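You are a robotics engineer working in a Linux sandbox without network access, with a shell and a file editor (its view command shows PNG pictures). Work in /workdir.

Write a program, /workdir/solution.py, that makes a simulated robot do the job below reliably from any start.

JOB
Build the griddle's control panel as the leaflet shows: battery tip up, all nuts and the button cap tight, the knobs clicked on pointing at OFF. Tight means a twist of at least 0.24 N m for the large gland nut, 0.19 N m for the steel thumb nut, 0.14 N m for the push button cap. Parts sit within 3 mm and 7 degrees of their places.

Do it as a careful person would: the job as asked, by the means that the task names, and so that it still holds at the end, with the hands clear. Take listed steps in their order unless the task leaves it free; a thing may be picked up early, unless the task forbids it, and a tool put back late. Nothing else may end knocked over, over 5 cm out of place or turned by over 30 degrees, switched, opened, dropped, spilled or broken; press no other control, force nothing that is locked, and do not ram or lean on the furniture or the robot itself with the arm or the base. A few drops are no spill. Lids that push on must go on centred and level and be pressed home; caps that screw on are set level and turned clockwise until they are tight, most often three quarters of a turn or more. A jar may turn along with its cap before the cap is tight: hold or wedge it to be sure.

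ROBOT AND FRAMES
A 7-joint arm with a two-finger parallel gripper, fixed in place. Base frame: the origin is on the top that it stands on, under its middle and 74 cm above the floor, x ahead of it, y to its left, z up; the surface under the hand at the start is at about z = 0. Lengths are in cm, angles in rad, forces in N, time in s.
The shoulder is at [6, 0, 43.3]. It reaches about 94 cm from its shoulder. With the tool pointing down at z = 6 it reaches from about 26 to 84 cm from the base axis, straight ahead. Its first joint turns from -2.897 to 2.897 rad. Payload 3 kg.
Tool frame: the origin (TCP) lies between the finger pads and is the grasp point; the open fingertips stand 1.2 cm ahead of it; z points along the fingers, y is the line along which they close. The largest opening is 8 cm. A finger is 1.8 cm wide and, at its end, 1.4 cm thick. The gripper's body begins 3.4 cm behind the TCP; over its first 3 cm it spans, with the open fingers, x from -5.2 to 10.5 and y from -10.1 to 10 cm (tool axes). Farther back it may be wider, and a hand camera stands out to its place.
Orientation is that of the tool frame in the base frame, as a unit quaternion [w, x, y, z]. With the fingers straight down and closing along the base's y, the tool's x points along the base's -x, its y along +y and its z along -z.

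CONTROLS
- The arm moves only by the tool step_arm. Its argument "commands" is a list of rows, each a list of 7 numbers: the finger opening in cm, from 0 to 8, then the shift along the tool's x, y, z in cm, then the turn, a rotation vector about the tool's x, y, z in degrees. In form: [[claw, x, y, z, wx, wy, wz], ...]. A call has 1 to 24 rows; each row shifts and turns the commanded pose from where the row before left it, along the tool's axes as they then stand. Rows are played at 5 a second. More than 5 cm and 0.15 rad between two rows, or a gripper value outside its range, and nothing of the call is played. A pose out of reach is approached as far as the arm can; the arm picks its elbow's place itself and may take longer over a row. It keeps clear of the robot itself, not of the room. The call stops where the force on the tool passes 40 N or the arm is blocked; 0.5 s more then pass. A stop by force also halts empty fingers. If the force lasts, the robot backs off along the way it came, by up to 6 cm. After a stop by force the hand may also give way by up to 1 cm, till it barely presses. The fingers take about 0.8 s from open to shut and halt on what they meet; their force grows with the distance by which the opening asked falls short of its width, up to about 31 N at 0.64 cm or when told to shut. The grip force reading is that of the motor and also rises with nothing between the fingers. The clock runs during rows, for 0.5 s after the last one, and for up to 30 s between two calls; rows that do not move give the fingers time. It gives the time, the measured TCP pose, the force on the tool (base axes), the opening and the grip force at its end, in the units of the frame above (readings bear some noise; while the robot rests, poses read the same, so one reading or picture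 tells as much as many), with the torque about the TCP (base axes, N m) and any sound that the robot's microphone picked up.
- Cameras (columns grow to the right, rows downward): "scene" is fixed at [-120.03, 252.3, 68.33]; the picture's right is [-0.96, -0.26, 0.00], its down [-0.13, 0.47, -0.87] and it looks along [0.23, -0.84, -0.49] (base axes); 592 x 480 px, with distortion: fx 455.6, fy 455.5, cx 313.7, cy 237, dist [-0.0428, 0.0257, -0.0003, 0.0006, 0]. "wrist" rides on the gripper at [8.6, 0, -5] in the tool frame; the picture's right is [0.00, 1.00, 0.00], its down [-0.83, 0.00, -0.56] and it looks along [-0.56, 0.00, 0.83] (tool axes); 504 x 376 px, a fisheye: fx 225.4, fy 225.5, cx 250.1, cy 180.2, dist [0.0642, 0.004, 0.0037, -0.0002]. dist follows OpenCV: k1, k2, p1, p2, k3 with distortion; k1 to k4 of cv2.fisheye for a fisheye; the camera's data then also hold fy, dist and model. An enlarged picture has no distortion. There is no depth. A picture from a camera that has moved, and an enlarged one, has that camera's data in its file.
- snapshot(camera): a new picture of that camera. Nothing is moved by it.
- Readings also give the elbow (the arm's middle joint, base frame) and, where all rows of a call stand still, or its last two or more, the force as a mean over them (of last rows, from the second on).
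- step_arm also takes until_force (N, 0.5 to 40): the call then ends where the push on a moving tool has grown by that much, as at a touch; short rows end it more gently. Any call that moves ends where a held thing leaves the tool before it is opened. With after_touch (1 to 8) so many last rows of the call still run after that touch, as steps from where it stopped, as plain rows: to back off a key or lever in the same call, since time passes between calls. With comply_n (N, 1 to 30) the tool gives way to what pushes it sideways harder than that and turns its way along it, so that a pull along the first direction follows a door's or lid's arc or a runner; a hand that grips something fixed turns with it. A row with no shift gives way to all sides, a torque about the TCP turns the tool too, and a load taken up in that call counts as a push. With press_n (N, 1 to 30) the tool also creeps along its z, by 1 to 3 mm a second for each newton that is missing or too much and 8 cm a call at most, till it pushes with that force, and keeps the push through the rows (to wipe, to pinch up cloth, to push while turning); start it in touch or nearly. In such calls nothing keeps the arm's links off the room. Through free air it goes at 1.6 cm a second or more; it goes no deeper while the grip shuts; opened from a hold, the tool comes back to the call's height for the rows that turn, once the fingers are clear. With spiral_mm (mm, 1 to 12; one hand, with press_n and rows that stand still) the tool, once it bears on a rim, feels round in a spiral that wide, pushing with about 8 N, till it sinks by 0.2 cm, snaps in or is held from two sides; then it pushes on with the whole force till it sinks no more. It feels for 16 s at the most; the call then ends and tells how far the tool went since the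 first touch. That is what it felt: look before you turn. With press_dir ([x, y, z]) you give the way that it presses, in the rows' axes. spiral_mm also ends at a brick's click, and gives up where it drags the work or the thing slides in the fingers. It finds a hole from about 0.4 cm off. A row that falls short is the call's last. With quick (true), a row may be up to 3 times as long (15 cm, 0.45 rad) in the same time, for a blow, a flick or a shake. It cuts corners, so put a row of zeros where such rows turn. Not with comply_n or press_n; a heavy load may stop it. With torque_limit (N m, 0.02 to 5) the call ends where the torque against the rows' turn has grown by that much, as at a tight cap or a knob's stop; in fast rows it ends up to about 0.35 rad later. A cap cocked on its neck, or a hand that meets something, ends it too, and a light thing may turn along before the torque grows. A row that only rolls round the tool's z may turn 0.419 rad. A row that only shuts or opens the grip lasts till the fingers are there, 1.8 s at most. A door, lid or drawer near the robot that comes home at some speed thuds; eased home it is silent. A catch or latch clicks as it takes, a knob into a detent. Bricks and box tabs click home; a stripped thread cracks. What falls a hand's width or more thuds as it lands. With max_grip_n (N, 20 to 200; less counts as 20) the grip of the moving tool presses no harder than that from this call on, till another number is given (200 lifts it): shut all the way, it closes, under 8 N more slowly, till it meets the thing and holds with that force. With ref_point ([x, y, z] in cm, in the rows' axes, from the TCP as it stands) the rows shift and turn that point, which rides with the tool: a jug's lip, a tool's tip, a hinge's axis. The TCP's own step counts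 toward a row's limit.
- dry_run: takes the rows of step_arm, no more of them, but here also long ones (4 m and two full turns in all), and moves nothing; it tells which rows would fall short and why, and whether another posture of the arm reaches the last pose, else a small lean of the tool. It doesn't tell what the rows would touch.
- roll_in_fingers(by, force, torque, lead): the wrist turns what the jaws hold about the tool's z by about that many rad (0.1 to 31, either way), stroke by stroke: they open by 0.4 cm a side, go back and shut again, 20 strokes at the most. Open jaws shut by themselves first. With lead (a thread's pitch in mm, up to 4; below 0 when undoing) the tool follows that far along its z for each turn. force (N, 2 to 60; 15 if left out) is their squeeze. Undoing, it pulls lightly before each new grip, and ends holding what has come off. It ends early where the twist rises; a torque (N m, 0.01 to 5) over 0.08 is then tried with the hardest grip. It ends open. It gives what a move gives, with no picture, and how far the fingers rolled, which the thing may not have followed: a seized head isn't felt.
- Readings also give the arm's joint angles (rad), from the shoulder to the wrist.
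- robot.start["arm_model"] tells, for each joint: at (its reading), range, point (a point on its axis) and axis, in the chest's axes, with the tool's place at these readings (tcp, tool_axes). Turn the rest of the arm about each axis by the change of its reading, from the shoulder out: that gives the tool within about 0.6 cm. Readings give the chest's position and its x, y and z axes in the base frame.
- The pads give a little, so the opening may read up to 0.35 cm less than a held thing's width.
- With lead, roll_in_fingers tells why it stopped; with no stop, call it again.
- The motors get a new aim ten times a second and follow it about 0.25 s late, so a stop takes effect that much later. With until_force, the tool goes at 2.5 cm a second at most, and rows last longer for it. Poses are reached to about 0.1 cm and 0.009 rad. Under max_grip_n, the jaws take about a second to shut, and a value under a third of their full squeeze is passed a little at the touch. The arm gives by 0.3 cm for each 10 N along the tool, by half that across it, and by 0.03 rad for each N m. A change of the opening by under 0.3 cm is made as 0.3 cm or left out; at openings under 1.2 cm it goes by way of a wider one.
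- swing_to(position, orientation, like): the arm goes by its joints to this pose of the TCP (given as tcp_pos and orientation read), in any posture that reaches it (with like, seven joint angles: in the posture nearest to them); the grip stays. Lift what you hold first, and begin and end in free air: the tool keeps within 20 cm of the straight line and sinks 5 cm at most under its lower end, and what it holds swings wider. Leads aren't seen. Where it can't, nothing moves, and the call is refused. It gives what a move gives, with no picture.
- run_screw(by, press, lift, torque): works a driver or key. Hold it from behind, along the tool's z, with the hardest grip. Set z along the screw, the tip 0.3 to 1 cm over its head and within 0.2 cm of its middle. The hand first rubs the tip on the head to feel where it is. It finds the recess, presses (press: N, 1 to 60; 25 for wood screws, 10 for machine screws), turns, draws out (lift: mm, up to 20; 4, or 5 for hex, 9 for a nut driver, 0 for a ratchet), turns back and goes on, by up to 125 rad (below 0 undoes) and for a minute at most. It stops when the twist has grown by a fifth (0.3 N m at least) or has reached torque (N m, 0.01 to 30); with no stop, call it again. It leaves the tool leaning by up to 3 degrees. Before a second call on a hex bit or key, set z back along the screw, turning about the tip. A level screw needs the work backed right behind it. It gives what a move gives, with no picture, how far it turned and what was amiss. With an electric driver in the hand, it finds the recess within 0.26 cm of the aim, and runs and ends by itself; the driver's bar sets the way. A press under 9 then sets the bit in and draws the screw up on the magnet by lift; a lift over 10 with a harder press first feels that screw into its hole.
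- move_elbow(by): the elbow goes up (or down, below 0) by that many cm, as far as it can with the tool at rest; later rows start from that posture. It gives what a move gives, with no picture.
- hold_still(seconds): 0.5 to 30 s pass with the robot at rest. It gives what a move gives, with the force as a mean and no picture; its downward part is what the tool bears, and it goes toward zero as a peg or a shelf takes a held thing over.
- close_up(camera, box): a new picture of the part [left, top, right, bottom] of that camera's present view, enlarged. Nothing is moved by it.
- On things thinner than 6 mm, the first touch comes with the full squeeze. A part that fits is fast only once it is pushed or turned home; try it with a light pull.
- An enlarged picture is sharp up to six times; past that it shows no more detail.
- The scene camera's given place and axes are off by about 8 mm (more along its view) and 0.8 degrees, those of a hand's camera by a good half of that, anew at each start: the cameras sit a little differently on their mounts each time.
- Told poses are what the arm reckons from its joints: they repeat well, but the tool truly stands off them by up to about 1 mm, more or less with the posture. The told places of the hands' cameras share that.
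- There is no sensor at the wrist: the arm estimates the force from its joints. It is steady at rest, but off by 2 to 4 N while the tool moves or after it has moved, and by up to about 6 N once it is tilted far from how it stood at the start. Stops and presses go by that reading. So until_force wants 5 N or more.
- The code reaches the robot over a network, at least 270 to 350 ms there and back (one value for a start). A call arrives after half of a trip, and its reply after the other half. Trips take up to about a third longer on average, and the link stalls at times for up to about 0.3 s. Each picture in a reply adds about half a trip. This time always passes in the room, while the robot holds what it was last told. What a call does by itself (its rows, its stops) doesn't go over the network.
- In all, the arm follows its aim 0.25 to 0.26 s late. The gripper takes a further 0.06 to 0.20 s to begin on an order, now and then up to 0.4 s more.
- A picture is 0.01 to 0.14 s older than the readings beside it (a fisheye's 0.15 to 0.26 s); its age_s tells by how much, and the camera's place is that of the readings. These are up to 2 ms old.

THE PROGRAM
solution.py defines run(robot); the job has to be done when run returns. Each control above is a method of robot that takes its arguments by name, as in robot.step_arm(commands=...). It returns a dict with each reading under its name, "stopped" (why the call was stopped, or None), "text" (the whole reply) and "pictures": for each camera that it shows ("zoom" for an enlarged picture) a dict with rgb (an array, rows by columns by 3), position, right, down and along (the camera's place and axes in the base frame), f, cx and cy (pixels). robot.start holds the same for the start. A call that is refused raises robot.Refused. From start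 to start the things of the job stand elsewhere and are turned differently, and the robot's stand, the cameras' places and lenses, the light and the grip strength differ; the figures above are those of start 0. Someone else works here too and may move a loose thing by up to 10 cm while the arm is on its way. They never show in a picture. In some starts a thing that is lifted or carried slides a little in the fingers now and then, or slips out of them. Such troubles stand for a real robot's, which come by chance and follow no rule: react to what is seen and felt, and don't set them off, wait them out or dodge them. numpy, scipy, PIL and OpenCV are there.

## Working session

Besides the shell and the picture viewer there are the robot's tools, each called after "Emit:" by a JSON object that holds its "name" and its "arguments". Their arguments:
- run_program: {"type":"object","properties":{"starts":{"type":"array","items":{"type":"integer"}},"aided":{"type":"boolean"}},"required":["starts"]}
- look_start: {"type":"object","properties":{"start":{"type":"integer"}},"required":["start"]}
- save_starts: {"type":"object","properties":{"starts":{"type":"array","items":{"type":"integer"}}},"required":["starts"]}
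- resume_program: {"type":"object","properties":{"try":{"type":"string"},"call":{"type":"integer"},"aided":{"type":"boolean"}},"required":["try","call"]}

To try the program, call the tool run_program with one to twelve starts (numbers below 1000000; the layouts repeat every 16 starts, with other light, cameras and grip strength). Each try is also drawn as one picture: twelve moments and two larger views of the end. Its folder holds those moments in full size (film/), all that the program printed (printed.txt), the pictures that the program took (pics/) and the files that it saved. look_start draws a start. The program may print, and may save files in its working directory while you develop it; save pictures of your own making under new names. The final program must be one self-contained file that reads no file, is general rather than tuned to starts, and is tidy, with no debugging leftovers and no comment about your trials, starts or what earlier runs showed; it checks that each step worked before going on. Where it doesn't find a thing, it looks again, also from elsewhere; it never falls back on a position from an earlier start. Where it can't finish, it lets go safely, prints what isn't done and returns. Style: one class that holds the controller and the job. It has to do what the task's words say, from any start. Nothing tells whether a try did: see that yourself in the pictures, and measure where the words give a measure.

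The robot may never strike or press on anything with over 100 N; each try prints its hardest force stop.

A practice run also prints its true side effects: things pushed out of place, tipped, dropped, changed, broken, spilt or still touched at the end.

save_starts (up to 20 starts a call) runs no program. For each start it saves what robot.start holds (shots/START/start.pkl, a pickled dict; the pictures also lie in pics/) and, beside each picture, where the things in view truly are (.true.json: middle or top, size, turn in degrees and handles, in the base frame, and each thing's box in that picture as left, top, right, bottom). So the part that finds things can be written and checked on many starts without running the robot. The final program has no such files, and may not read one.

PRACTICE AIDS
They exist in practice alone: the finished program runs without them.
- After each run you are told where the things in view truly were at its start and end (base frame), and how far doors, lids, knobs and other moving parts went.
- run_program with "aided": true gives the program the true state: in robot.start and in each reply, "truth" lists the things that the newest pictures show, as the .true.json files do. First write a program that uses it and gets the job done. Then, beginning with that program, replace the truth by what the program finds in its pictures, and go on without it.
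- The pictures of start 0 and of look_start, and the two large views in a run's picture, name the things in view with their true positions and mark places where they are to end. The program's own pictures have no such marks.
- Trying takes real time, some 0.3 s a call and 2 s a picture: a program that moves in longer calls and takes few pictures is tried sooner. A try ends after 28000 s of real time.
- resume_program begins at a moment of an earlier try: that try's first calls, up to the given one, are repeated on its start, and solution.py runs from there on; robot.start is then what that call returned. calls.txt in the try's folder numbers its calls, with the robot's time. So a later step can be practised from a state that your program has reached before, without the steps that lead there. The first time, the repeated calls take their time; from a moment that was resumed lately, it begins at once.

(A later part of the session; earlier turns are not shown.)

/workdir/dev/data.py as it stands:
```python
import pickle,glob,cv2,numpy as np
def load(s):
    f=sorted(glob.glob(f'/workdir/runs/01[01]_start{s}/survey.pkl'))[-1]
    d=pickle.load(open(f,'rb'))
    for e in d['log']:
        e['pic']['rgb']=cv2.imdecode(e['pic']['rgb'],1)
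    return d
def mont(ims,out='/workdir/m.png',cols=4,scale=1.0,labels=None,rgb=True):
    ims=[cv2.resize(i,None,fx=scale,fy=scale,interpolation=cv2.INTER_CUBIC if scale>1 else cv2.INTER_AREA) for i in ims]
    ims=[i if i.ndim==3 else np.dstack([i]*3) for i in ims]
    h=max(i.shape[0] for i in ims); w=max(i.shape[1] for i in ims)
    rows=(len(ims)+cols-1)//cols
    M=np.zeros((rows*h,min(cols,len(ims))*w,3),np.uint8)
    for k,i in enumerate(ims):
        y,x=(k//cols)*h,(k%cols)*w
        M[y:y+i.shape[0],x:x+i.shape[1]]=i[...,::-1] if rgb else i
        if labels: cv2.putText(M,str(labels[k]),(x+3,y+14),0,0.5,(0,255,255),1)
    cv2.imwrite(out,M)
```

```bash
cd /workdir; sed -n 822,900p runs/020_start8/log.txt | cut -c1-170
```

```text
> try_step ('thumb nut', 13.5) 
  #493 swing 35.5 -15.3 28.1 [-0.4, -0.2, -0.1, 2.7, -0.2, 1.0, -0.2] 
     locate TRAY v494 s0.89 29.49 -15.01 0.00 d -0.01 -0.04 0.00 yaw -90.0 tilt 0.0
   stock: button cap [ 22.6 -22.8   0.4]; bezel [ 26.1 -13.1   0.4]; bezel [ 29.1 -19.4   0.4]; knob [37.2 -7.9  0.4]; knob [ 39.2 -23.3   0.4]
> check_spot  
  #495 swing 32.5 21.2 28.0 [0.8, -0.2, 0.0, 2.7, -0.3, 1.0, -0.5] 
   stock: button cap [ 22.6 -22.8   0.4]; bezel [ 26.1 -13.1   0.4]; bezel [ 29.1 -19.4   0.4]; knob [37.2 -7.9  0.4]; knob [ 39.2 -23.3   0.4]
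< check_spot None cpu 1.1 
  #497 swing 44.4 -11.3 28.0 [0.2, 0.0, -0.4, 2.4, -0.1, 1.1, -0.2] 
     locate TRAY v498 s0.87 29.55 -14.99 0.00 d 0.06 0.02 0.00 yaw -89.9 tilt 0.0
   stock: button cap [ 22.6 -22.8   0.4]; bezel [ 26.2 -13.2   0.4]; bezel [ 29.1 -19.4   0.4]; knob [37.1 -8.1  0.4]; knob [ 39.1 -23.4   0.4]
  #499 swing 30.5 -27.2 28.0 [-0.7, -0.1, -0.1, 2.5, -0.1, 1.1, -0.2] 
     locate TRAY v500 s0.90 29.70 -15.34 -0.00 d 0.15 -0.35 -0.00 yaw -89.8 tilt 0.0
   stock: button cap [ 22.5 -22.7   0.4]; bezel [ 26.1 -13.2   0.4]; bezel [ 29.  -19.4   0.4]; knob [37.1 -7.9  0.4]; knob [ 39.2 -23.3   0.4]
  #501 swing 27.8 -11.6 28.0 [-0.5, -0.4, -0.1, 2.9, 0.0, 1.1, 0.1] 
     locate TRAY v502 s0.89 29.46 -15.06 0.00 d -0.24 0.28 0.00 yaw -89.9 tilt 0.0
   stock: knob [ 39.2 -23.3   0.4]; button cap [ 22.6 -22.7   0.4]; bezel [ 26.2 -13.1   0.4]; bezel [ 29.1 -19.4   0.4]; knob [37.2 -8.   0.4]
> check_spot  
  #503 swing 40.6 18.4 28.0 [0.1, -0.0, 0.4, 2.5, -0.2, 1.1, -0.3] 
   stock: knob [ 39.2 -23.3   0.4]; button cap [ 22.6 -22.7   0.4]; bezel [ 26.2 -13.1   0.4]; bezel [ 29.1 -19.4   0.4]; knob [37.2 -8.   0.4]
< check_spot None cpu 0.9 
> check_spot  
  #505 swing 22.0 21.4 26.6 [0.9, -0.5, -0.0, 3.0, 0.1, 0.8, -2.9] 
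   stock: knob [ 39.2 -23.3   0.4]; button cap [ 22.6 -22.7   0.4]; bezel [ 26.2 -13.1   0.4]; bezel [ 29.1 -19.4   0.4]; knob [37.2 -8.   0.4]
< check_spot None cpu 1.0 
> check_spot  
  #507 swing 36.7 39.3 28.0 [0.9, 0.2, 0.1, 2.2, -0.4, 1.0, -0.6] 
   stock: knob [ 39.2 -23.3   0.4]; button cap [ 22.6 -22.7   0.4]; bezel [ 26.2 -13.1   0.4]; bezel [ 29.1 -19.4   0.4]; knob [37.2 -8.   0.4]
< check_spot None cpu 0.8 
> check_spot  
  #509 swing 15.8 41.0 28.0 [1.1, 0.1, 0.2, 2.3, -0.0, 1.1, 0.0] 
   stock: knob [ 39.2 -23.3   0.4]; button cap [ 22.6 -22.7   0.4]; bezel [ 26.2 -13.1   0.4]; bezel [ 29.1 -19.4   0.4]; knob [37.2 -8.   0.4]
< check_spot None cpu 0.9 
> check_spot  
  #511 swing 39.6 17.4 28.1 [0.4, -0.1, 0.1, 2.5, 0.1, 1.0, 0.3] 
  #512 swing 37.5 -12.0 28.1 [-0.4, -0.2, -0.1, 2.7, 0.3, 1.0, 0.6] 
   stock: knob [ 39.2 -23.3   0.4]; button cap [ 22.6 -23.    0.4]; bezel [ 26.1 -13.3   0.4]; bezel [ 29.1 -19.6   0.4]; knob [37.1 -8.2  0.4]
< check_spot None cpu 0.9 
> check_spot  
< check_spot None cpu 0.1 
> check_spot  
  #514 swing 47.9 12.2 31.1 [0.2, -0.1, 0.0, 2.5, 0.4, 0.9, 1.0] 
  #515 swing 42.8 52.2 28.0 [0.8, 0.4, 0.1, 2.0, 0.6, 0.7, 1.5] 
   stock: knob [ 39.2 -23.3   0.4]; button cap [ 22.6 -23.    0.4]; bezel [ 26.1 -13.3   0.4]; bezel [ 29.1 -19.6   0.4]; knob [37.1 -8.2  0.4]
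< check_spot None cpu 0.7 
> check_spot  
  #517 swing 10.1 60.1 28.0 [1.6, 0.4, -0.0, 1.9, -0.5, 0.9, -1.1] 
   stock: knob [ 39.2 -23.3   0.4]; button cap [ 22.6 -23.    0.4]; bezel [ 26.1 -13.3   0.4]; bezel [ 29.1 -19.6   0.4]; knob [37.1 -8.2  0.4]
< check_spot None cpu 0.8 
> check_spot  
  #519 swing 43.5 33.0 48.0 [0.8, -0.1, 0.0, 2.1, -0.3, 1.3, -0.7] 
  #520 swing 51.4 -3.2 48.0 [-0.0, -0.2, 0.0, 2.2, -0.2, 1.3, -0.3] 
  #521 swing 38.3 -34.6 28.1 [-0.8, 0.2, 0.0, 2.2, 0.0, 1.2, 0.0] 
   stock: bezel [ 26.1 -13.3   0.4]; knob [37.1 -8.2  0.4]; knob [ 39.1 -23.3   0.4]; button cap [ 22.5 -22.9   0.4]; bezel [ 29.  -19.6   0.4]
< check_spot None cpu 1.7 
> check_spot  
  #523 swing 14.0 -33.4 28.0 [-1.2, -0.1, -0.1, 2.6, -0.2, 1.0, -0.3] 
   stock: bezel [ 26.1 -13.3   0.4]; knob [37.1 -8.2  0.4]; knob [ 39.1 -23.3   0.4]; bezel [ 29.  -19.6   0.4]; button cap [ 22.5 -22.7   0.4]
< check_spot None cpu 1.0 
> check_panel
  #525 swing 35.2 -12.2 26.9 [-0.3, -0.2, -0.1, 2.7, -0.0, 1.0, -0.0] 
  #526 swing 31.1 15.1 26.1 [0.5, -0.2, -0.0, 2.8, 0.2, 1.0, 0.2] 
     locate station v527 s0.74 25.13 14.39 -0.00 d 0.05 -0.01 -0.00 yaw -93.2 tilt 0.0
< check_panel True cpu 0.8 
```

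View /workdir/runs/020_start8/film.png

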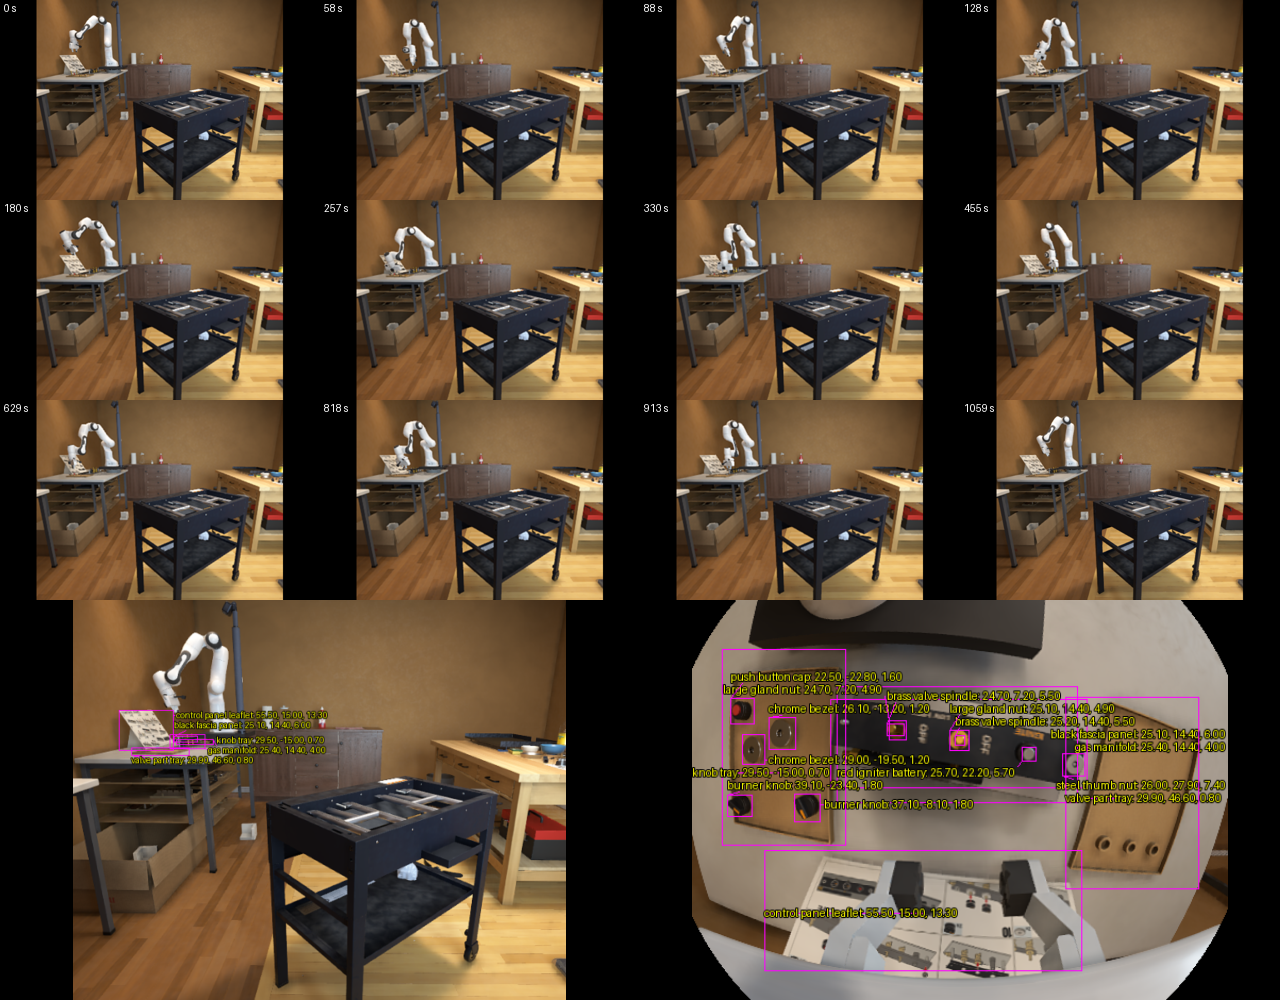

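```bash
cd /workdir; cat dev/st.py | head -60; cat dev/ov.py; ls runs/020_start8/pics | head -5; ls runs/020_start8/pics | wc -l; ls runs/020_start8/film
```

```text
import sys,pickle,glob
sys.path.insert(0,'/workdir/dev')
_s=''.join(open(f).read() for f in sorted(glob.glob('/workdir/src/[a-y]_*.py')))+'\nRESUME=None\nTRACED=[]\n'+open('/workdir/dev/harness.py').read()
open('/tmp/stsrc.py','w').write(_s); exec(compile(_s,'/tmp/stsrc.py','exec'))
from data import mont
class NoRobot:
    n=0
    def log(s,*a): print(*a)
def restore(run,n=None):
    f='/workdir/runs/%s/v%03d.pkl'%(run,n) if n else sorted(glob.glob('/workdir/runs/%s/v*.pkl'%run))[-1]
    e=pickle.load(open(f,'rb')); a=Dev.__new__(Dev); a.robot=NoRobot(); a.restore(e['state'])
    p=e['pic']; p['rgb']=cv2.imdecode(p['rgb'],1); a.v=a.view_from(p); a.truth=e['truth']
    return a
def overlay(a,v,items,k=1,gamma=0.7):
    im=cv2.resize(np.clip((v.rgb/255)**gamma*255,0,255).astype(np.uint8),None,fx=k,fy=k,interpolation=cv2.INTER_CUBIC)
    for sh,s in items:
        P,_=a.trace(v,sh,s[0],s[1],6/k); ok=a.in_sight(v,P); U=(a.project(v,P)+0.5)*k-0.5
        for u,o in zip(U,ok):
            if np.abs(u).max()<5000: cv2.circle(im,tuple(np.round(u).astype(int).tolist()),1,(0,255,0) if o else (255,0,255),-1)
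    return im
"""ov.py run n1 n2 ... : overlays of the fits on views"""
import sys,pickle,glob,cv2,numpy as np
sys.path.insert(0,'/workdir/dev')
from off import *
def getview(a,run,n):
    e=pickle.load(open('/workdir/runs/%s/v%03d.pkl'%(run,n),'rb')); p=e['pic']; p['rgb']=cv2.imdecode(p['rgb'],1)
    a.pos,a.rot,a.width=e['pos'],e['rot'],e['width']; a.mount_error=e['state']['mount_error']; a.e=e
    return a.view_from(p)
def blank(): return Off.__new__(Off)
if __name__=='__main__':
    run=sys.argv[1]; a=blank(); fits=pickle.load(open('/workdir/runs/%s/fits.pkl'%run,'rb')); ims=[];lab=[]
    for n in sys.argv[2:]:
        raw=n.endswith('r'); n=int(n.rstrip('r')); v=getview(a,run,n); F=[f for f in fits if f[0]==n and not raw]
        if F: a.mount_error=F[-1][6]
        ims.append(overlay(a,v,[(Shape(*f[2]),(f[3],f[4])) for f in F])); lab.append('%d '%n+' '.join('%s %.2f'%(f[1][:5],f[5]) for f in F[:4]))
    mont(ims,cols=3 if len(ims)!=4 else 2,labels=lab)
000_scene.json
000_scene.png
000_wrist.json
000_wrist.png
003_wrist.json
214
00_0s.png
01_58s.png
02_88s.png
03_128s.png
04_180s.png
05_257s.png
06_330s.png
07_455s.png
08_629s.png
09_818s.png
10_913s.png
11_1059s.png
```

```bash
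cd /workdir; cat src/d_vision.py src/a_shapes.py
```

```text
    # ------------------------------------------------------------------ pictures

    def view_from(self, picture):
        axes = np.array([picture["right"], picture["down"], picture["along"]], float).T
        rgb = np.asarray(picture["rgb"], np.float32)
        return View(rgb, np.log(rgb + 12.0), np.array(picture["position"], float),
                    Rotation.from_matrix(axes).as_matrix(),
                    np.array([picture["f"], picture.get("fy") or picture["f"]]),
                    np.array([picture["cx"], picture["cy"]]),
                    picture["dist"] if picture.get("model") == "fisheye" else None,
                    self.pos, self.rot, self.width, {})

    def camera(self, view):
        """The pose of the camera in a view, with what calibration found out about its mount."""
        return view.pos + view.axes @ self.mount_error[:3], view.axes @ turned_by(self.mount_error[3:])

    def project(self, view, points):
        eye, axes = self.camera(view)
        ray = (points - eye) @ axes
        if view.dist is None:
            return view.centre + view.focal * ray[..., :2] / np.maximum(ray[..., 2:], 0.01)
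        radius = np.hypot(ray[..., :1], ray[..., 1:2]) + 1e-9
        angle = np.minimum(np.arctan2(radius, ray[..., 2:]), 1.4)
        bent = angle * np.polyval([*view.dist[::-1], 1.0], angle ** 2)
        return view.centre + view.focal * ray[..., :2] * bent / radius

    def in_sight(self, view, points):
        """Which points are in the picture and not behind the hand."""
        pixels = self.project(view, points)
        seen = np.all((pixels > 2) & (pixels < np.array(view.rgb.shape[1::-1]) - 3), axis=-1)
        if view.dist is not None:
            seen &= np.linalg.norm(pixels - view.centre, axis=-1) < 1.1 * view.focal[0]
        eye = (self.camera(view)[0] - view.tool_pos) @ view.tool_rot
        ray = (points - view.tool_pos) @ view.tool_rot - eye + 1e-9
        for low, high in self.hand_boxes(view.width)[:5]:
            a, b = (low - eye) / ray, (high - eye) / ray
            enter, leave = np.minimum(a, b).max(-1), np.maximum(a, b).min(-1)
            seen &= (enter > leave) | (leave < 0) | (enter > 0.97)
        return seen

    @staticmethod
    def sample(image, pixels):
        flat = pixels.reshape(-1, 2).astype(np.float32)
        rows = np.pad(flat, ((0, 1000 - len(flat) % 1000), (0, 0))).reshape(-1, 1000, 2)
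        values = cv2.remap(image, rows, None, cv2.INTER_LINEAR, borderMode=cv2.BORDER_REPLICATE)
        depth = image.shape[2]
        return values.reshape(-1, depth)[:len(flat)].reshape(*pixels.shape[:-1], depth)

    @staticmethod
    def slopes(image, blur):
        smooth = cv2.GaussianBlur(image, (0, 0), blur)
        return [cv2.Sobel(smooth, -1, *order, scale=blur / 8) for order in ((1, 0), (0, 1))]

    def edge_field(self, image, blur):
        """For each pixel, the doubled direction of the edge there, as long as it is distinct."""
        gx, gy = self.slopes(image, blur)
        xx, yy, xy = (gx * gx).sum(-1), (gy * gy).sum(-1), (gx * gy).sum(-1)
        return np.dstack([xx - yy, 2 * xy]) / (xx + yy + FAINT_EDGE ** 2)[..., None]

    # ------------------------------------------------------------------ outlines

    @staticmethod
    @lru_cache(None)
    def material(profile):
        """A map of a profile's inside, 100 pixels to the cm."""
        inside = np.zeros((1400, 300), np.uint8)
        cv2.fillPoly(inside, [np.round((np.array(profile) + (0, 1)) * 100).astype(np.int32)], 1)
        return cv2.erode(inside, np.ones((3, 3))) > 0

    def outline(self, shape, eye, spacing):
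        """Points and tangents on the edges of a shape that show from an eye in its frame."""
        points, tangents = [], []
        for x, y, profile in shape.turned:
            away, facing = np.hypot(eye[0] - x, eye[1] - y), heading(eye - (x, y, 0))
            for (r, z), (next_r, next_z) in zip(profile, profile[1:] + profile[:1]):
                if r > 0:
                    turn = np.linspace(0, 2 * np.pi, int(2 * np.pi * r / spacing) + 3, endpoint=False)
                    points.append(rot_z(turn) @ (r, 0, z) + (x, y, 0))
                    tangents.append(rot_z(turn)[:, :, 1])
                if next_z - z > 0.25 and 0 < r < away:
                    side = np.linspace((r, 0, z), (next_r, 0, next_z), int((next_z - z) / spacing) + 3)
                    for turn in facing + np.array([1, -1]) * np.arccos(r / away):
                        points.append(side[1:-1] @ rot_z(turn).T + (x, y, 0))
                        tangents.append(np.tile(UP, (len(side) - 2, 1)))
        for start, end in shape.edges:
            along = np.subtract(end, start)
            points.append(np.linspace(start, end, int(np.linalg.norm(along) / spacing) + 3)[1:-1])
            tangents.append(np.tile(unit(along), (len(points[-1]), 1)))
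        points, tangents = np.vstack(points), np.vstack(tangents)
        rays = points[:, None] + unit(eye - points)[:, None] * (0.04 * 1.14 ** np.arange(42))[:, None]
        shown = points[:, 2] > shape.floor
        for x, y, profile in shape.turned + shape.cover:
            radius = np.minimum(np.hypot(rays[..., 0] - x, rays[..., 1] - y) * 100 + 0.5, 299)
            height = np.clip(rays[..., 2] * 100 + 100.5, 0, 1399)
            shown &= ~self.material(profile)[height.astype(int), radius.astype(int)].any(1)
        return points[shown], tangents[shown]

    def trace(self, view, shape, pos, rot, gap):
        """The outline of a thing in a view, a point every gap pixels: points and their normals."""
        eye = self.camera(view)[0]
        spacing = gap * np.linalg.norm(eye - pos) / view.focal[0]
        points, tangents = self.outline(shape, (eye - pos) @ rot, spacing)
        points, tangents = pos + points @ rot.T, tangents @ rot.T
        along = unit(self.project(view, points + 0.01 * tangents) - self.project(view, points))
        return points, along[:, ::-1] * (1, -1)

    def scores(self, views, shape, pos, rot, offsets, blur, gap=5.0, masked=True):
        """How well the pictures' edges follow a thing's outline, for each offset of the thing."""
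        total, share = np.zeros(len(offsets)), 0.0
        for view in views:
            if blur not in view.fields:
                view.fields[blur] = self.edge_field(view.log, blur)
            points, normals = self.trace(view, shape, pos, rot, gap)
            seen = self.in_sight(view, points) | (not masked)
            if not seen.any():
                continue
            x, y = normals[seen].T
            field = self.sample(view.fields[blur], self.project(view, points[seen] + offsets[:, None]))
            total += (field[..., 0] @ (x * x - y * y) + field[..., 1] @ (2 * x * y)) / len(seen)
            share += seen.mean()
        return total / max(share, 0.6)

    def score(self, views, shape, pos, rot):
        return self.scores(views, shape, pos, rot, np.zeros((1, 3)), 1.0, 2.5)[0]

    def nearest_edges(self, view, pixels, normals, reach):
        """How far along its normal each pixel lies from an edge, and how distinct that edge is."""
        if "slopes" not in view.fields:
            view.fields["slopes"] = self.slopes(view.log, 1.0)
        steps = np.arange(-reach - 0.25, reach + 0.3, 0.25)
        places = pixels[:, None] + steps[:, None] * normals[:, None]
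        gx, gy = (self.sample(slope, places) for slope in view.fields["slopes"])
        x, y = normals[:, None, :1], normals[:, None, 1:]
        across, along = np.linalg.norm(gx * x + gy * y, axis=-1), np.linalg.norm(gy * x - gx * y, axis=-1)
        peak = across[:, 1:-1]
        is_edge = (peak >= across[:, :-2]) & (peak > across[:, 2:]) & (peak > 2 * along[:, 1:-1])
        distinct = is_edge * peak / (peak + FAINT_EDGE)
        best = (distinct * np.exp(-0.5 * (steps[1:-1] / reach) ** 2)).argmax(1)
        return steps[1:-1][best], distinct[np.arange(len(best)), best]

    def fit(self, views, shape, pos, rot, slack):
        """Draws a thing's pose onto the edges; slack tells its freedom along and about its axes."""
        change = np.zeros(6)
        for reach in (3.0, 3.0, 2.5, 2.0, 2.0):
            here, axes = pos + rot @ change[:3], rot @ turned_by(change[3:])
            normal, pull, count = np.zeros((6, 6)), np.zeros(6), 0
            for view in views:
                points, normals = self.trace(view, shape, here, axes, 3.0)
                seen = self.in_sight(view, points)
                points, normals = points[seen], normals[seen]
                if not seen.any():
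                    continue
                pixels = self.project(view, points)
                miss, distinct = self.nearest_edges(view, pixels, normals, reach)
                moves = [*rot.T, *(np.cross(axis, points - here) for axis in rot.T)]
                slope = np.array([((self.project(view, points + 1e-3 * move) - pixels) * normals).sum(1)
                                  for move in moves]) / 1e-3
                weight = distinct ** 2 / (1 + (2.5 * miss / reach) ** 2)
                normal, pull = normal + slope * weight @ slope.T, pull + slope @ (weight * miss)
                count += len(points)
            prior = (1 + count / 60) / (np.array(slack) + 1e-6) ** 2
            change += np.linalg.solve(normal + np.diag(prior), pull - prior * change)
        pos, rot = pos + rot @ change[:3], rot @ turned_by(change[3:])
        return Sighting(pos, rot, self.score(views, shape, pos, rot))

    def locate(self, view, shape, pos, rot, reach, slack):
        """Finds a thing within a reach of where it is expected, along its own axes."""
        pixel = np.linalg.norm(self.camera(view)[0] - pos) / view.focal[0]
        blur = float(np.clip(round(max(reach) / pixel / 25), 2, 4))
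        for blur, reach in ((blur, reach), (1.0, np.minimum(reach, 2 * blur * pixel))):
            offsets = grid(reach, 1.3 * blur * pixel) @ rot.T
            pos = pos + offsets[self.scores([view], shape, pos, rot, offsets, blur).argmax()]
        return self.fit([view], shape, pos, rot, slack)

    def hunt(self, views, shape, middle, reach, yaws, cell=0.5):
        """The best pose for a large thing on the table, by its level edges."""
        points, tangents = self.outline(shape, np.array([0.0, 0.0, 500.0]), 1.0)
        level = np.abs(tangents[:, 2]) < 0.1
        points, tangents = points[level], tangents[level]
        margin, half = int(np.hypot(*points[:, :2].T).max() / cell) + 2, int(reach / cell)
        size = 2 * (margin + half) + 1
        plane = (grid((margin + half + 0.5, margin + half + 0.5, 0), 1) * cell + middle * FLAT)
        plane = plane.reshape(size, size, 3)
        fields = {}
        for z in np.unique(points[:, 2].round()):
            height = points[points[:, 2].round() == z, 2].mean()
            total, seen = np.zeros((size, size, 2), np.float32), np.zeros((size, size, 1), np.float32)
            for view in views:
                shown = self.in_sight(view, plane + height * UP)[..., None]
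                smooth = cv2.GaussianBlur(view.log, (0, 0), 0.8)
                top_view = self.sample(smooth, self.project(view, plane + height * UP))
                total, seen = total + shown * self.edge_field(top_view, 1.0), seen + shown
            fields[z] = np.moveaxis(total / np.maximum(seen, 1), 2, 0).copy()
        best, best_yaw = np.full((2 * half + 1,) * 2, -np.inf, np.float32), np.zeros((2 * half + 1,) * 2)
        for yaw in yaws:
            total = np.zeros_like(best)
            for point, tangent in zip(points @ rot_z(yaw).T, tangents @ rot_z(yaw).T):
                column, row = np.round(point[:2] / cell).astype(int) + margin
                field = fields[point[2].round()][:, row:row + len(best), column:column + len(best)]
                doubled = 2 * heading(tangent)
                total -= float(np.cos(doubled)) * field[0] + float(np.sin(doubled)) * field[1]
            best_yaw[total > best] = yaw
            best = np.maximum(best, total)
        found = []
        for _ in range(5):
            row, column = np.unravel_index(best.argmax(), best.shape)
            pos, rot = plane[row + margin, column + margin], rot_z(best_yaw[row, column])
            offsets = grid((2.5, 0, 0), 0.25) @ rot.T
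            pos = pos + offsets[self.scores(views, shape, pos, rot, offsets, 1.0).argmax()]
            found.append(self.fit(views, shape, pos, rot, (3, 3, 0, 0, 0, 0.2)))
            cv2.circle(best, (int(column), int(row)), 6, -np.inf, -1)
        return max(found, key=lambda sighting: sighting.score)

    def on_floor(self, place):
        """The point on the table, or on a tray's floor, under a place."""
        inside = any(np.all(np.abs((place - tray.pos) @ tray.rot)[:2] < (10.75, 13.25))
                     for tray in self.trays)
        return place * FLAT + (0.4 if inside else 0.0) * UP


# A shape is what the camera looks for: turned profiles at (x, y), and straight edges.
# A profile lists (radius, height) corners and runs round the material.
# What lies under its floor, or behind the profiles of its cover, does not show.
Shape = namedtuple("Shape", "turned edges floor cover", defaults=((), -np.inf, ()))


def lathe(*profile):
    return Shape(((0.0, 0.0, profile),))


def placed(shape, x, y=0.0, z=0.0):
    """The turned profiles of a shape, shifted."""
    return tuple((a + x, b + y, tuple((r, h + z) for r, h in profile))
                 for a, b, profile in shape.turned)


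def lifted(edges, z):
    return tuple(tuple((x, y, h + z) for x, y, h in edge) for edge in edges)


def frame(x0, x1, y0, y1, z0, z1=None):
    """The edges of a rectangle that rises from z0 at y0 to z1 at y1."""
    z1 = z0 if z1 is None else z1
    corners = ((x0, y0, z0), (x1, y0, z0), (x1, y1, z1), (x0, y1, z1))
    return tuple(zip(corners, corners[1:] + corners[:1]))


SPINDLE = lathe((0, 0), (0.77, 0), (0.77, 1.92), (0.7, 2.0), (0.5, 2.0), (0.5, 7.28), (0.39, 7.4),
                (0, 7.4))
BUSH = lathe((0.53, 0), (0.78, 0), (0.78, 1.56), (0.75, 1.6), (0.56, 1.6), (0.53, 1.56))
GLAND_NUT = lathe((1.36, 0), (1.69, 0), (1.69, 1.5), (1.66, 1.74), (1.6, 1.8), (0.6, 1.8),
                  (0.54, 1.74), (0.54, 1.5), (1.36, 1.5))
BATTERY = lathe((0, 0), (0.71, 0), (0.71, 3.6), (0.71, 4.8), (0.6, 4.9), (0.27, 4.9), (0.27, 5.05),
                (0, 5.05))
THUMB_NUT = lathe((0.33, 0), (0.7, 0), (0.7, 0.6), (1.185, 0.6), (1.185, 1.45), (1.135, 1.5),
                  (0.38, 1.5), (0.33, 1.45))
CAP = lathe((1.25, 0), (1.58, 0), (1.58, 1.5), (1.56, 1.8), (1.46, 1.9), (0.9, 1.9), (0.9, 2.3),
            (0.8, 2.4), (0, 2.4), (0, 1.5), (1.25, 1.5))
BEZEL = lathe((0.56, 0), (0.95, 0), (0.95, 0.7), (2.18, 0.7), (2.18, 1.42), (2.1, 1.5),
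              (0.65, 1.5), (0.56, 1.42))
KNOB = lathe((0, 0), (1.8, 0), (1.8, 1.3), (1.76, 1.55), (1.67, 1.65), (0, 1.65))
POINTER = Shape((), frame(-1.6, -0.2, -0.2, 0.2, 2.78))

VALVE = lathe((0, 1.2), (1.5, 1.2), (1.5, 1.75), (1.27, 1.8), (1.32, 3.6), (1.32, 4.48), (1.2, 4.6),
              (0.93, 4.6), (0.83, 4.5), (0.83, 1.8), (0, 1.8))
TUBE = lathe((0, 1.2), (1.5, 1.2), (1.5, 3.15), (1.2, 3.2), (1.2, 7.5), (1.1, 7.6), (0.86, 7.6),
             (0.76, 7.5), (0.76, 3.0), (0, 3.0))
POST = lathe((0, 1.2), (0.8, 1.2), (0.8, 6.35), (0.75, 6.4), (0.3, 6.4), (0.3, 7.85), (0.18, 8.0),
             (0, 8.0))
HOLDER = lathe((0.82, 0.4), (1.2, 0.4), (1.2, 1.6), (0.82, 1.6))

# Places along the manifold's x axis, which points away from the igniter.
IGNITER, VALVES, POSTS = -7.8, (0.0, 7.2), (-13.5, 13.5)
MANIFOLD = Shape(
    placed(TUBE, IGNITER) + placed(VALVE, VALVES[0]) + placed(VALVE, VALVES[1])
    + placed(POST, POSTS[0]) + placed(POST, POSTS[1]),
    frame(-15.7, 15.7, -5.4, 5.8, 1.2) + frame(-3.95, 13.1, 3.55, 5.25, 2.4))
FASCIA = Shape(
    tuple((x, 0.0, ((r, 1.4),)) for x, r in (
        (IGNITER, 1.28), (VALVES[0], 1.08), (VALVES[1], 1.08), (POSTS[0], 0.38), (POSTS[1], 0.38))),
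    frame(-15.15, 15.15, -2.8, 2.8, 1.4))
TRAY = Shape((), frame(-10.9, 10.9, -13.4, 13.4, 1.4) + frame(-10.6, 10.6, -13.1, 13.1, 1.4))
LEAFLET = Shape((), frame(-21.0, 21.0, 0.0, 15.4, 0.8, 26.5))

View = namedtuple("View", "rgb log pos axes focal centre dist tool_pos tool_rot width fields")
Sighting = namedtuple("Sighting", "pos rot score")
FAINT_EDGE = 0.04
STANDING = (0.5, 0.5, 0, 0, 0, 0)
```

```bash
cd /workdir; python dev/ov.py 020_start8 496r 504r 506r 508r 510r 527r; python -c "
import cv2; print(cv2.imread('/workdir/m.png').shape)"
```

```text
(1008, 1512, 3)
```

View /workdir/m.png

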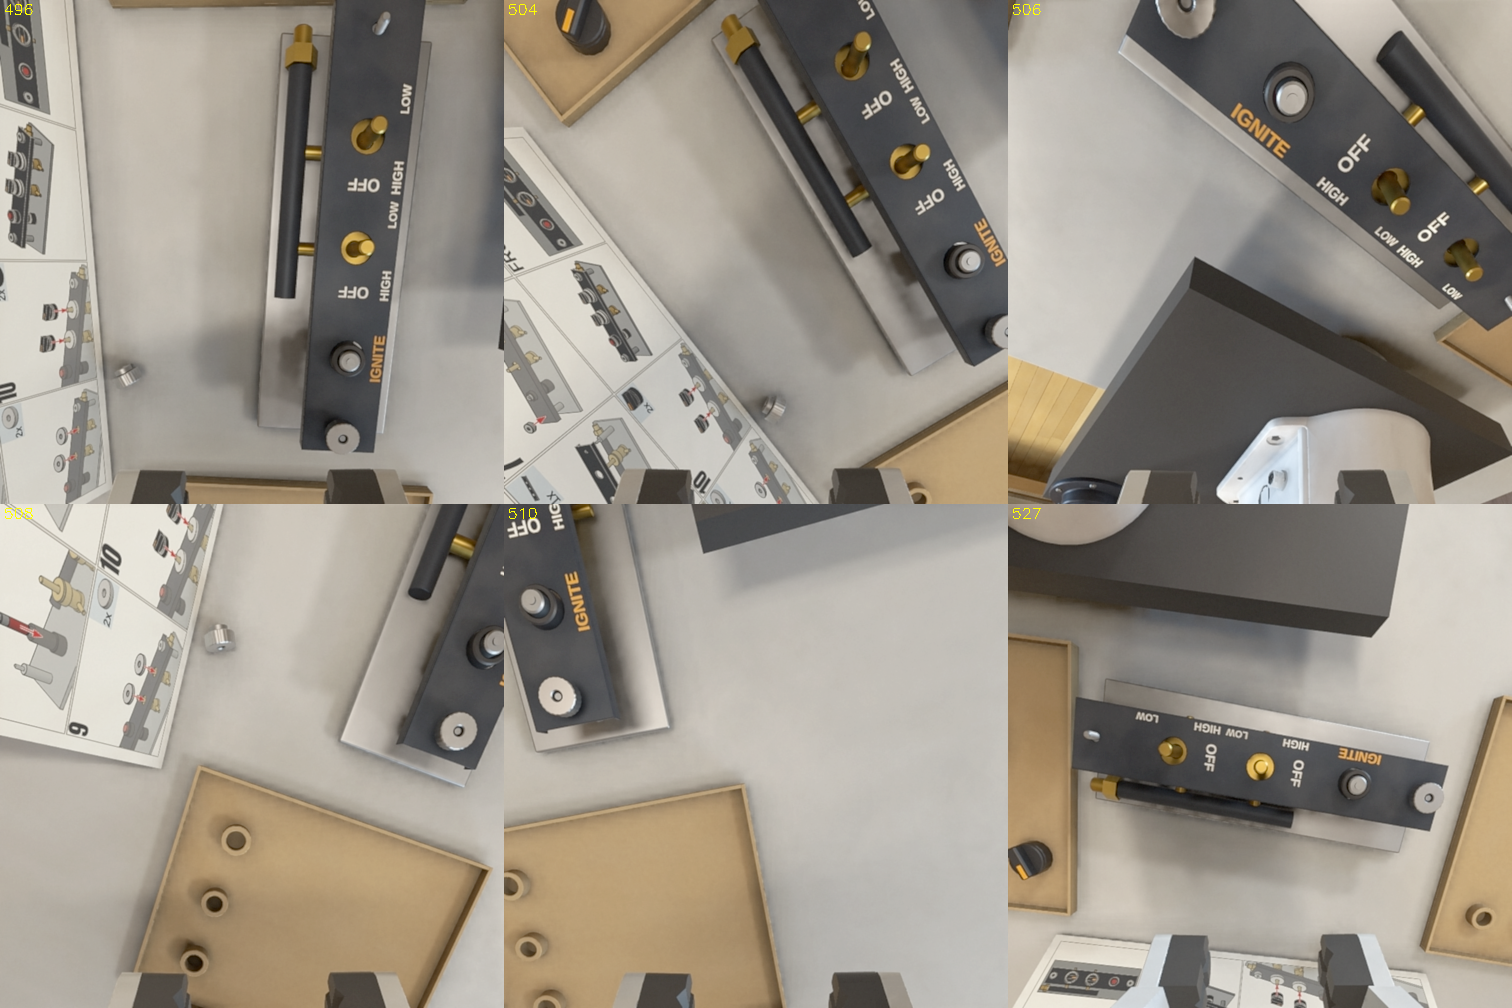

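```bash
cd /workdir; for d in runs/*; do if [ -f $d/log.txt ]; then echo "$(basename $d) takes=$(grep -c '^< take True' $d/log.txt) left=$(grep -c 'left the tool' $d/log.txt)"; fi; done | awk '$2!="takes=0"' | column -c 200; grep -l "left the tool" runs/*/calls.txt 2>/dev/null; head -c 1500 runs/020_start8/calls.txt; cat runs/020_start8/printed.txt | tail -5; ls runs/020_start8 | grep -v pkl
```

```text
1 1.5 s step_arm
2 3.6 s swing_to
3 3.9 s snapshot
4 6.5 s swing_to
5 6.8 s snapshot
6 9.2 s swing_to
7 9.5 s snapshot
8 12.1 s swing_to
9 12.4 s snapshot
10 32.5 s swing_to
11 35.1 s swing_to
12 35.4 s close_up
13 40.1 s swing_to
14 40.4 s close_up
15 44.5 s swing_to
16 44.8 s close_up
17 50.3 s swing_to
18 54.5 s swing_to
19 54.8 s close_up
20 58.4 s swing_to
21 58.7 s close_up
22 62.7 s swing_to
23 64.6 s swing_to
24 66.6 s swing_to
25 68.3 s swing_to
26 70.2 s swing_to
27 71.7 s swing_to
28 73.0 s swing_to
29 77.0 s swing_to
30 77.3 s close_up
31 81.0 s swing_to
32 81.3 s close_up
33 87.9 s swing_to
34 88.2 s close_up
35 91.5 s swing_to
36 91.8 s close_up
37 96.5 s swing_to
38 96.8 s dry_run
39 97.2 s close_up
40 99.5 s step_arm
41 101.5 s step_arm
42 102.9 s step_arm
43 104.4 s step_arm
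44 105.8 s step_arm
45 108.3 s swing_to
46 108.6 s close_up
47 111.3 s swing_to
48 111.7 s close_up
49 114.5 s swing_to
50 114.8 s dry_run
51 115.1 s close_up
52 117.4 s step_arm
53 119.4 s step_arm
54 120.8 s step_arm
55 122.8 s step_arm
56 125.4 s swing_to
57 127.7 s swing_to
58 129.7 s swing_to
59 130.0 s dry_run
60 130.3 s close_up
61 131.0 s close_up
62 132.7 s step_arm
63 136.7 s step_arm
64 137.9 s step_arm
65 139.2 s step_arm
66 139.5 s close_up
67 142.4 s swing_to
68 144.9 s swing_to
69 145.2 s close_up
70 148.5 s swing_to
71 148.8 s dry_run
72 149.2 s close_up
73 151.5 s step_arm
74 153.5 s step_arm
75 154.7 s step_arm
76 156.5 s step_arm
77 159.5 s swing_to
78 161.7 s swing_to
SLIP 43 [37.98 40.02 14.53]
SLIP 491 [32.43 15.17 13.12]
Stopped: no thumb nut was found.
Not done: thumb nut, button cap, bezel, bezel, knob, knob.
 spi(2):51 spi:34 bus(2):43 bus(10):98 nut:155 nut:150 bat:34 fas(3):124 nut(2):174 nut(2):99 | calls 527 time 1059 cpu 111
calls.txt
film
film.png
log.txt
pics
printed.txt
solution.pybash: column: command not found
```

```bash
cd /workdir; grep -n "^> take\|^< take\|^< look_at_held\|SLIP\|^> put_down" runs/020_start6/log.txt | cut -c1-150 | grep -v "^.*> take"; grep -n -B6 -A6 "F .*40\.\|passed 40\|force on the tool pass" runs/020_start6/log.txt | cut -c1-200 | head -40
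```

```text
55:< take True cpu 0.8 ('held', array([-0.01, -0.04,  6.32]), array([-0.  ,  0.01, -1.  ]))
61:< look_at_held True cpu 0.2 ('held', array([-0.04, -0.07,  6.32]), array([ 0.01, -0.  , -1.  ]))
90:< take True cpu 2.1 ('held', array([-1.  , -0.04,  6.41]), array([ 0.17,  0.  , -0.99]))
96:< look_at_held True cpu 0.2 ('held', array([-1.04, -0.03,  6.45]), array([ 0.18, -0.  , -0.98]))
125:< take True cpu 0.4 ('held', array([-0.03, -0.  ,  2.17]), array([ 0.,  0., -1.]))
131:< look_at_held True cpu 0.6 ('held', array([-0.12, -0.07,  2.25]), array([ 0.02,  0.  , -1.  ]))
162:< take True cpu 0.3 ('held', array([ 0.03, -0.04,  2.24]), array([-0.01,  0.  , -1.  ]))
168:< look_at_held True cpu 0.5 ('held', array([-0.05,  0.  ,  2.3 ]), array([ 0.01,  0.01, -1.  ]))
199:< take True cpu 0.9 ('held', array([-0.05,  0.  ,  2.24]), array([ 0.  , -0.01, -1.  ]))
205:< look_at_held True cpu 0.8 ('held', array([ 0.07, -0.  ,  2.24]), array([ 0.01, -0.01, -1.  ]))
272:< take True cpu 1.2 ('held', array([-0.37,  0.02,  2.36]), array([ 0.17, -0.01, -0.99]))
278:< look_at_held True cpu 0.8 ('held', array([-0.35, -0.03,  2.42]), array([ 0.18, -0.01, -0.98]))
347:< take True cpu 0.6 ('held', array([ 0.04, -0.02,  4.52]), array([-0.,  0., -1.]))
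353:< look_at_held True cpu 0.3 ('held', array([-0.03,  0.02,  4.54]), array([ 0.01,  0.01, -1.  ]))
391:< take False cpu 2.6 
411:< take True cpu 1.5 ('held', array([-0.03, -0.01,  1.71]), array([-0., -0., -1.]))
417:< look_at_held True cpu 0.7 ('held', array([-0.13, -0.08,  1.75]), array([-0.,  0., -1.]))
456:< take True cpu 0.6 ('held', array([-0.06, -0.03,  2.28]), array([ 0.,  0., -1.]))
464:< look_at_held True cpu 0.7 ('held', array([ 0.01, -0.07,  2.26]), array([ 0.01,  0.01, -1.  ]))
560:< take True cpu 0.7 ('held', array([-0.01,  0.03,  2.37]), array([ 0., -0., -1.]))
566:< look_at_held True cpu 0.8 ('held', array([0.  , 0.07, 2.36]), array([ 0.01, -0.01, -1.  ]))
650:< take True cpu 0.6 ('held', array([ 0.04, -0.05,  1.79]), array([ 0., -0., -1.]))
657:< look_at_held True cpu 0.7 ('held', array([-0.03, -0.05,  1.79]), array([ 0.01, -0.01, -1.  ]))
727:< take True cpu 1.3 ('held', array([-0.01, -0.04,  1.96]), array([ 0.  ,  0.01, -1.  ]))
736:< look_at_held True cpu 0.8 ('held', array([-0.06, -0.12,  1.92]), array([ 0.01,  0.01, -1.  ]))
767:< take True cpu 0.8 ('held', array([-0.03, -0.03,  2.1 ]), array([ 0.  ,  0.01, -1.  ]))
775:< look_at_held True cpu 0.8 ('held', array([-0.08, -0.08,  2.12]), array([ 0.  ,  0.01, -1.  ]))
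804:< take True cpu 1.6 ('held', array([ 0.  , -0.03,  1.68]), array([-0., -0., -1.]))
810:< look_at_held True cpu 0.5 ('held', array([ 0.12, -0.08,  1.63]), array([-0., -0., -1.]))
860:< take True cpu 2.0 ('held', array([-0.  , -0.07,  1.71]), array([-0.,  0., -1.]))
866:< look_at_held True cpu 0.6 ('held', array([ 0.02, -0.06,  1.71]), array([-0., -0., -1.]))
825-> click ('knob', 0.0) ('knob', array([ 40.43, -23.51,   8.12])) 
826-> go_to_turn ('knob', 0.0) 
827-  #506 swing 40.4 -23.5 13.4 [-0.6, 0.3, 0.0, 2.6, -0.0, 0.2, -0.6] 
828-< go_to_turn 0.5235987755982988 cpu 0.5 
829-  #508 t1062 step 1r c0.0 [0.00 0.00 0.00 0d] > 40.40 -23.47 13.35 F -1 0 -2.5 Tz -0.01 w0.00  
830-  #509 t1063 step 1r c0.0 [-0.03 -0.04 0.73 0d] > 40.42 -23.47 12.66 F -3 0 -0.3 Tz 0.06 w0.00  
831:  #510 t1066 step until=24.0 24r c0.0 [-0.01 -0.04 2.34 0d] > 40.42 -23.58 11.97 F -2 -0 -0.4 Tz 0.01 w0.05 STOP in row 15: the force on the tool passed its limit at 40 N (the readings are from a 
832-  #511 t1068 step 2r c0.0 [-0.00 0.07 -3.15 0d] > 40.38 -23.46 15.14 F -2 -0 -1.8 Tz -0.01 w0.00  {'stops so far': '1, the hardest at 40 N'}
833-  #512 t1069 step 1r c4.6 [0.00 0.00 0.00 0d] > 40.39 -23.47 15.11 F -2 0 -1.8 Tz -0.01 w4.63  {'stops so far': '1, the hardest at 40 N'}
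834-< click True cpu 0.5 
835-> look_at_fitted ('knob', 0.0)
836-     locate station v513 s0.30 40.38 -23.52 0.18 d 0.02 -0.03 -0.22 yaw 0.0 tilt 0.0
837-< look_at_fitted None cpu 0.2 
```

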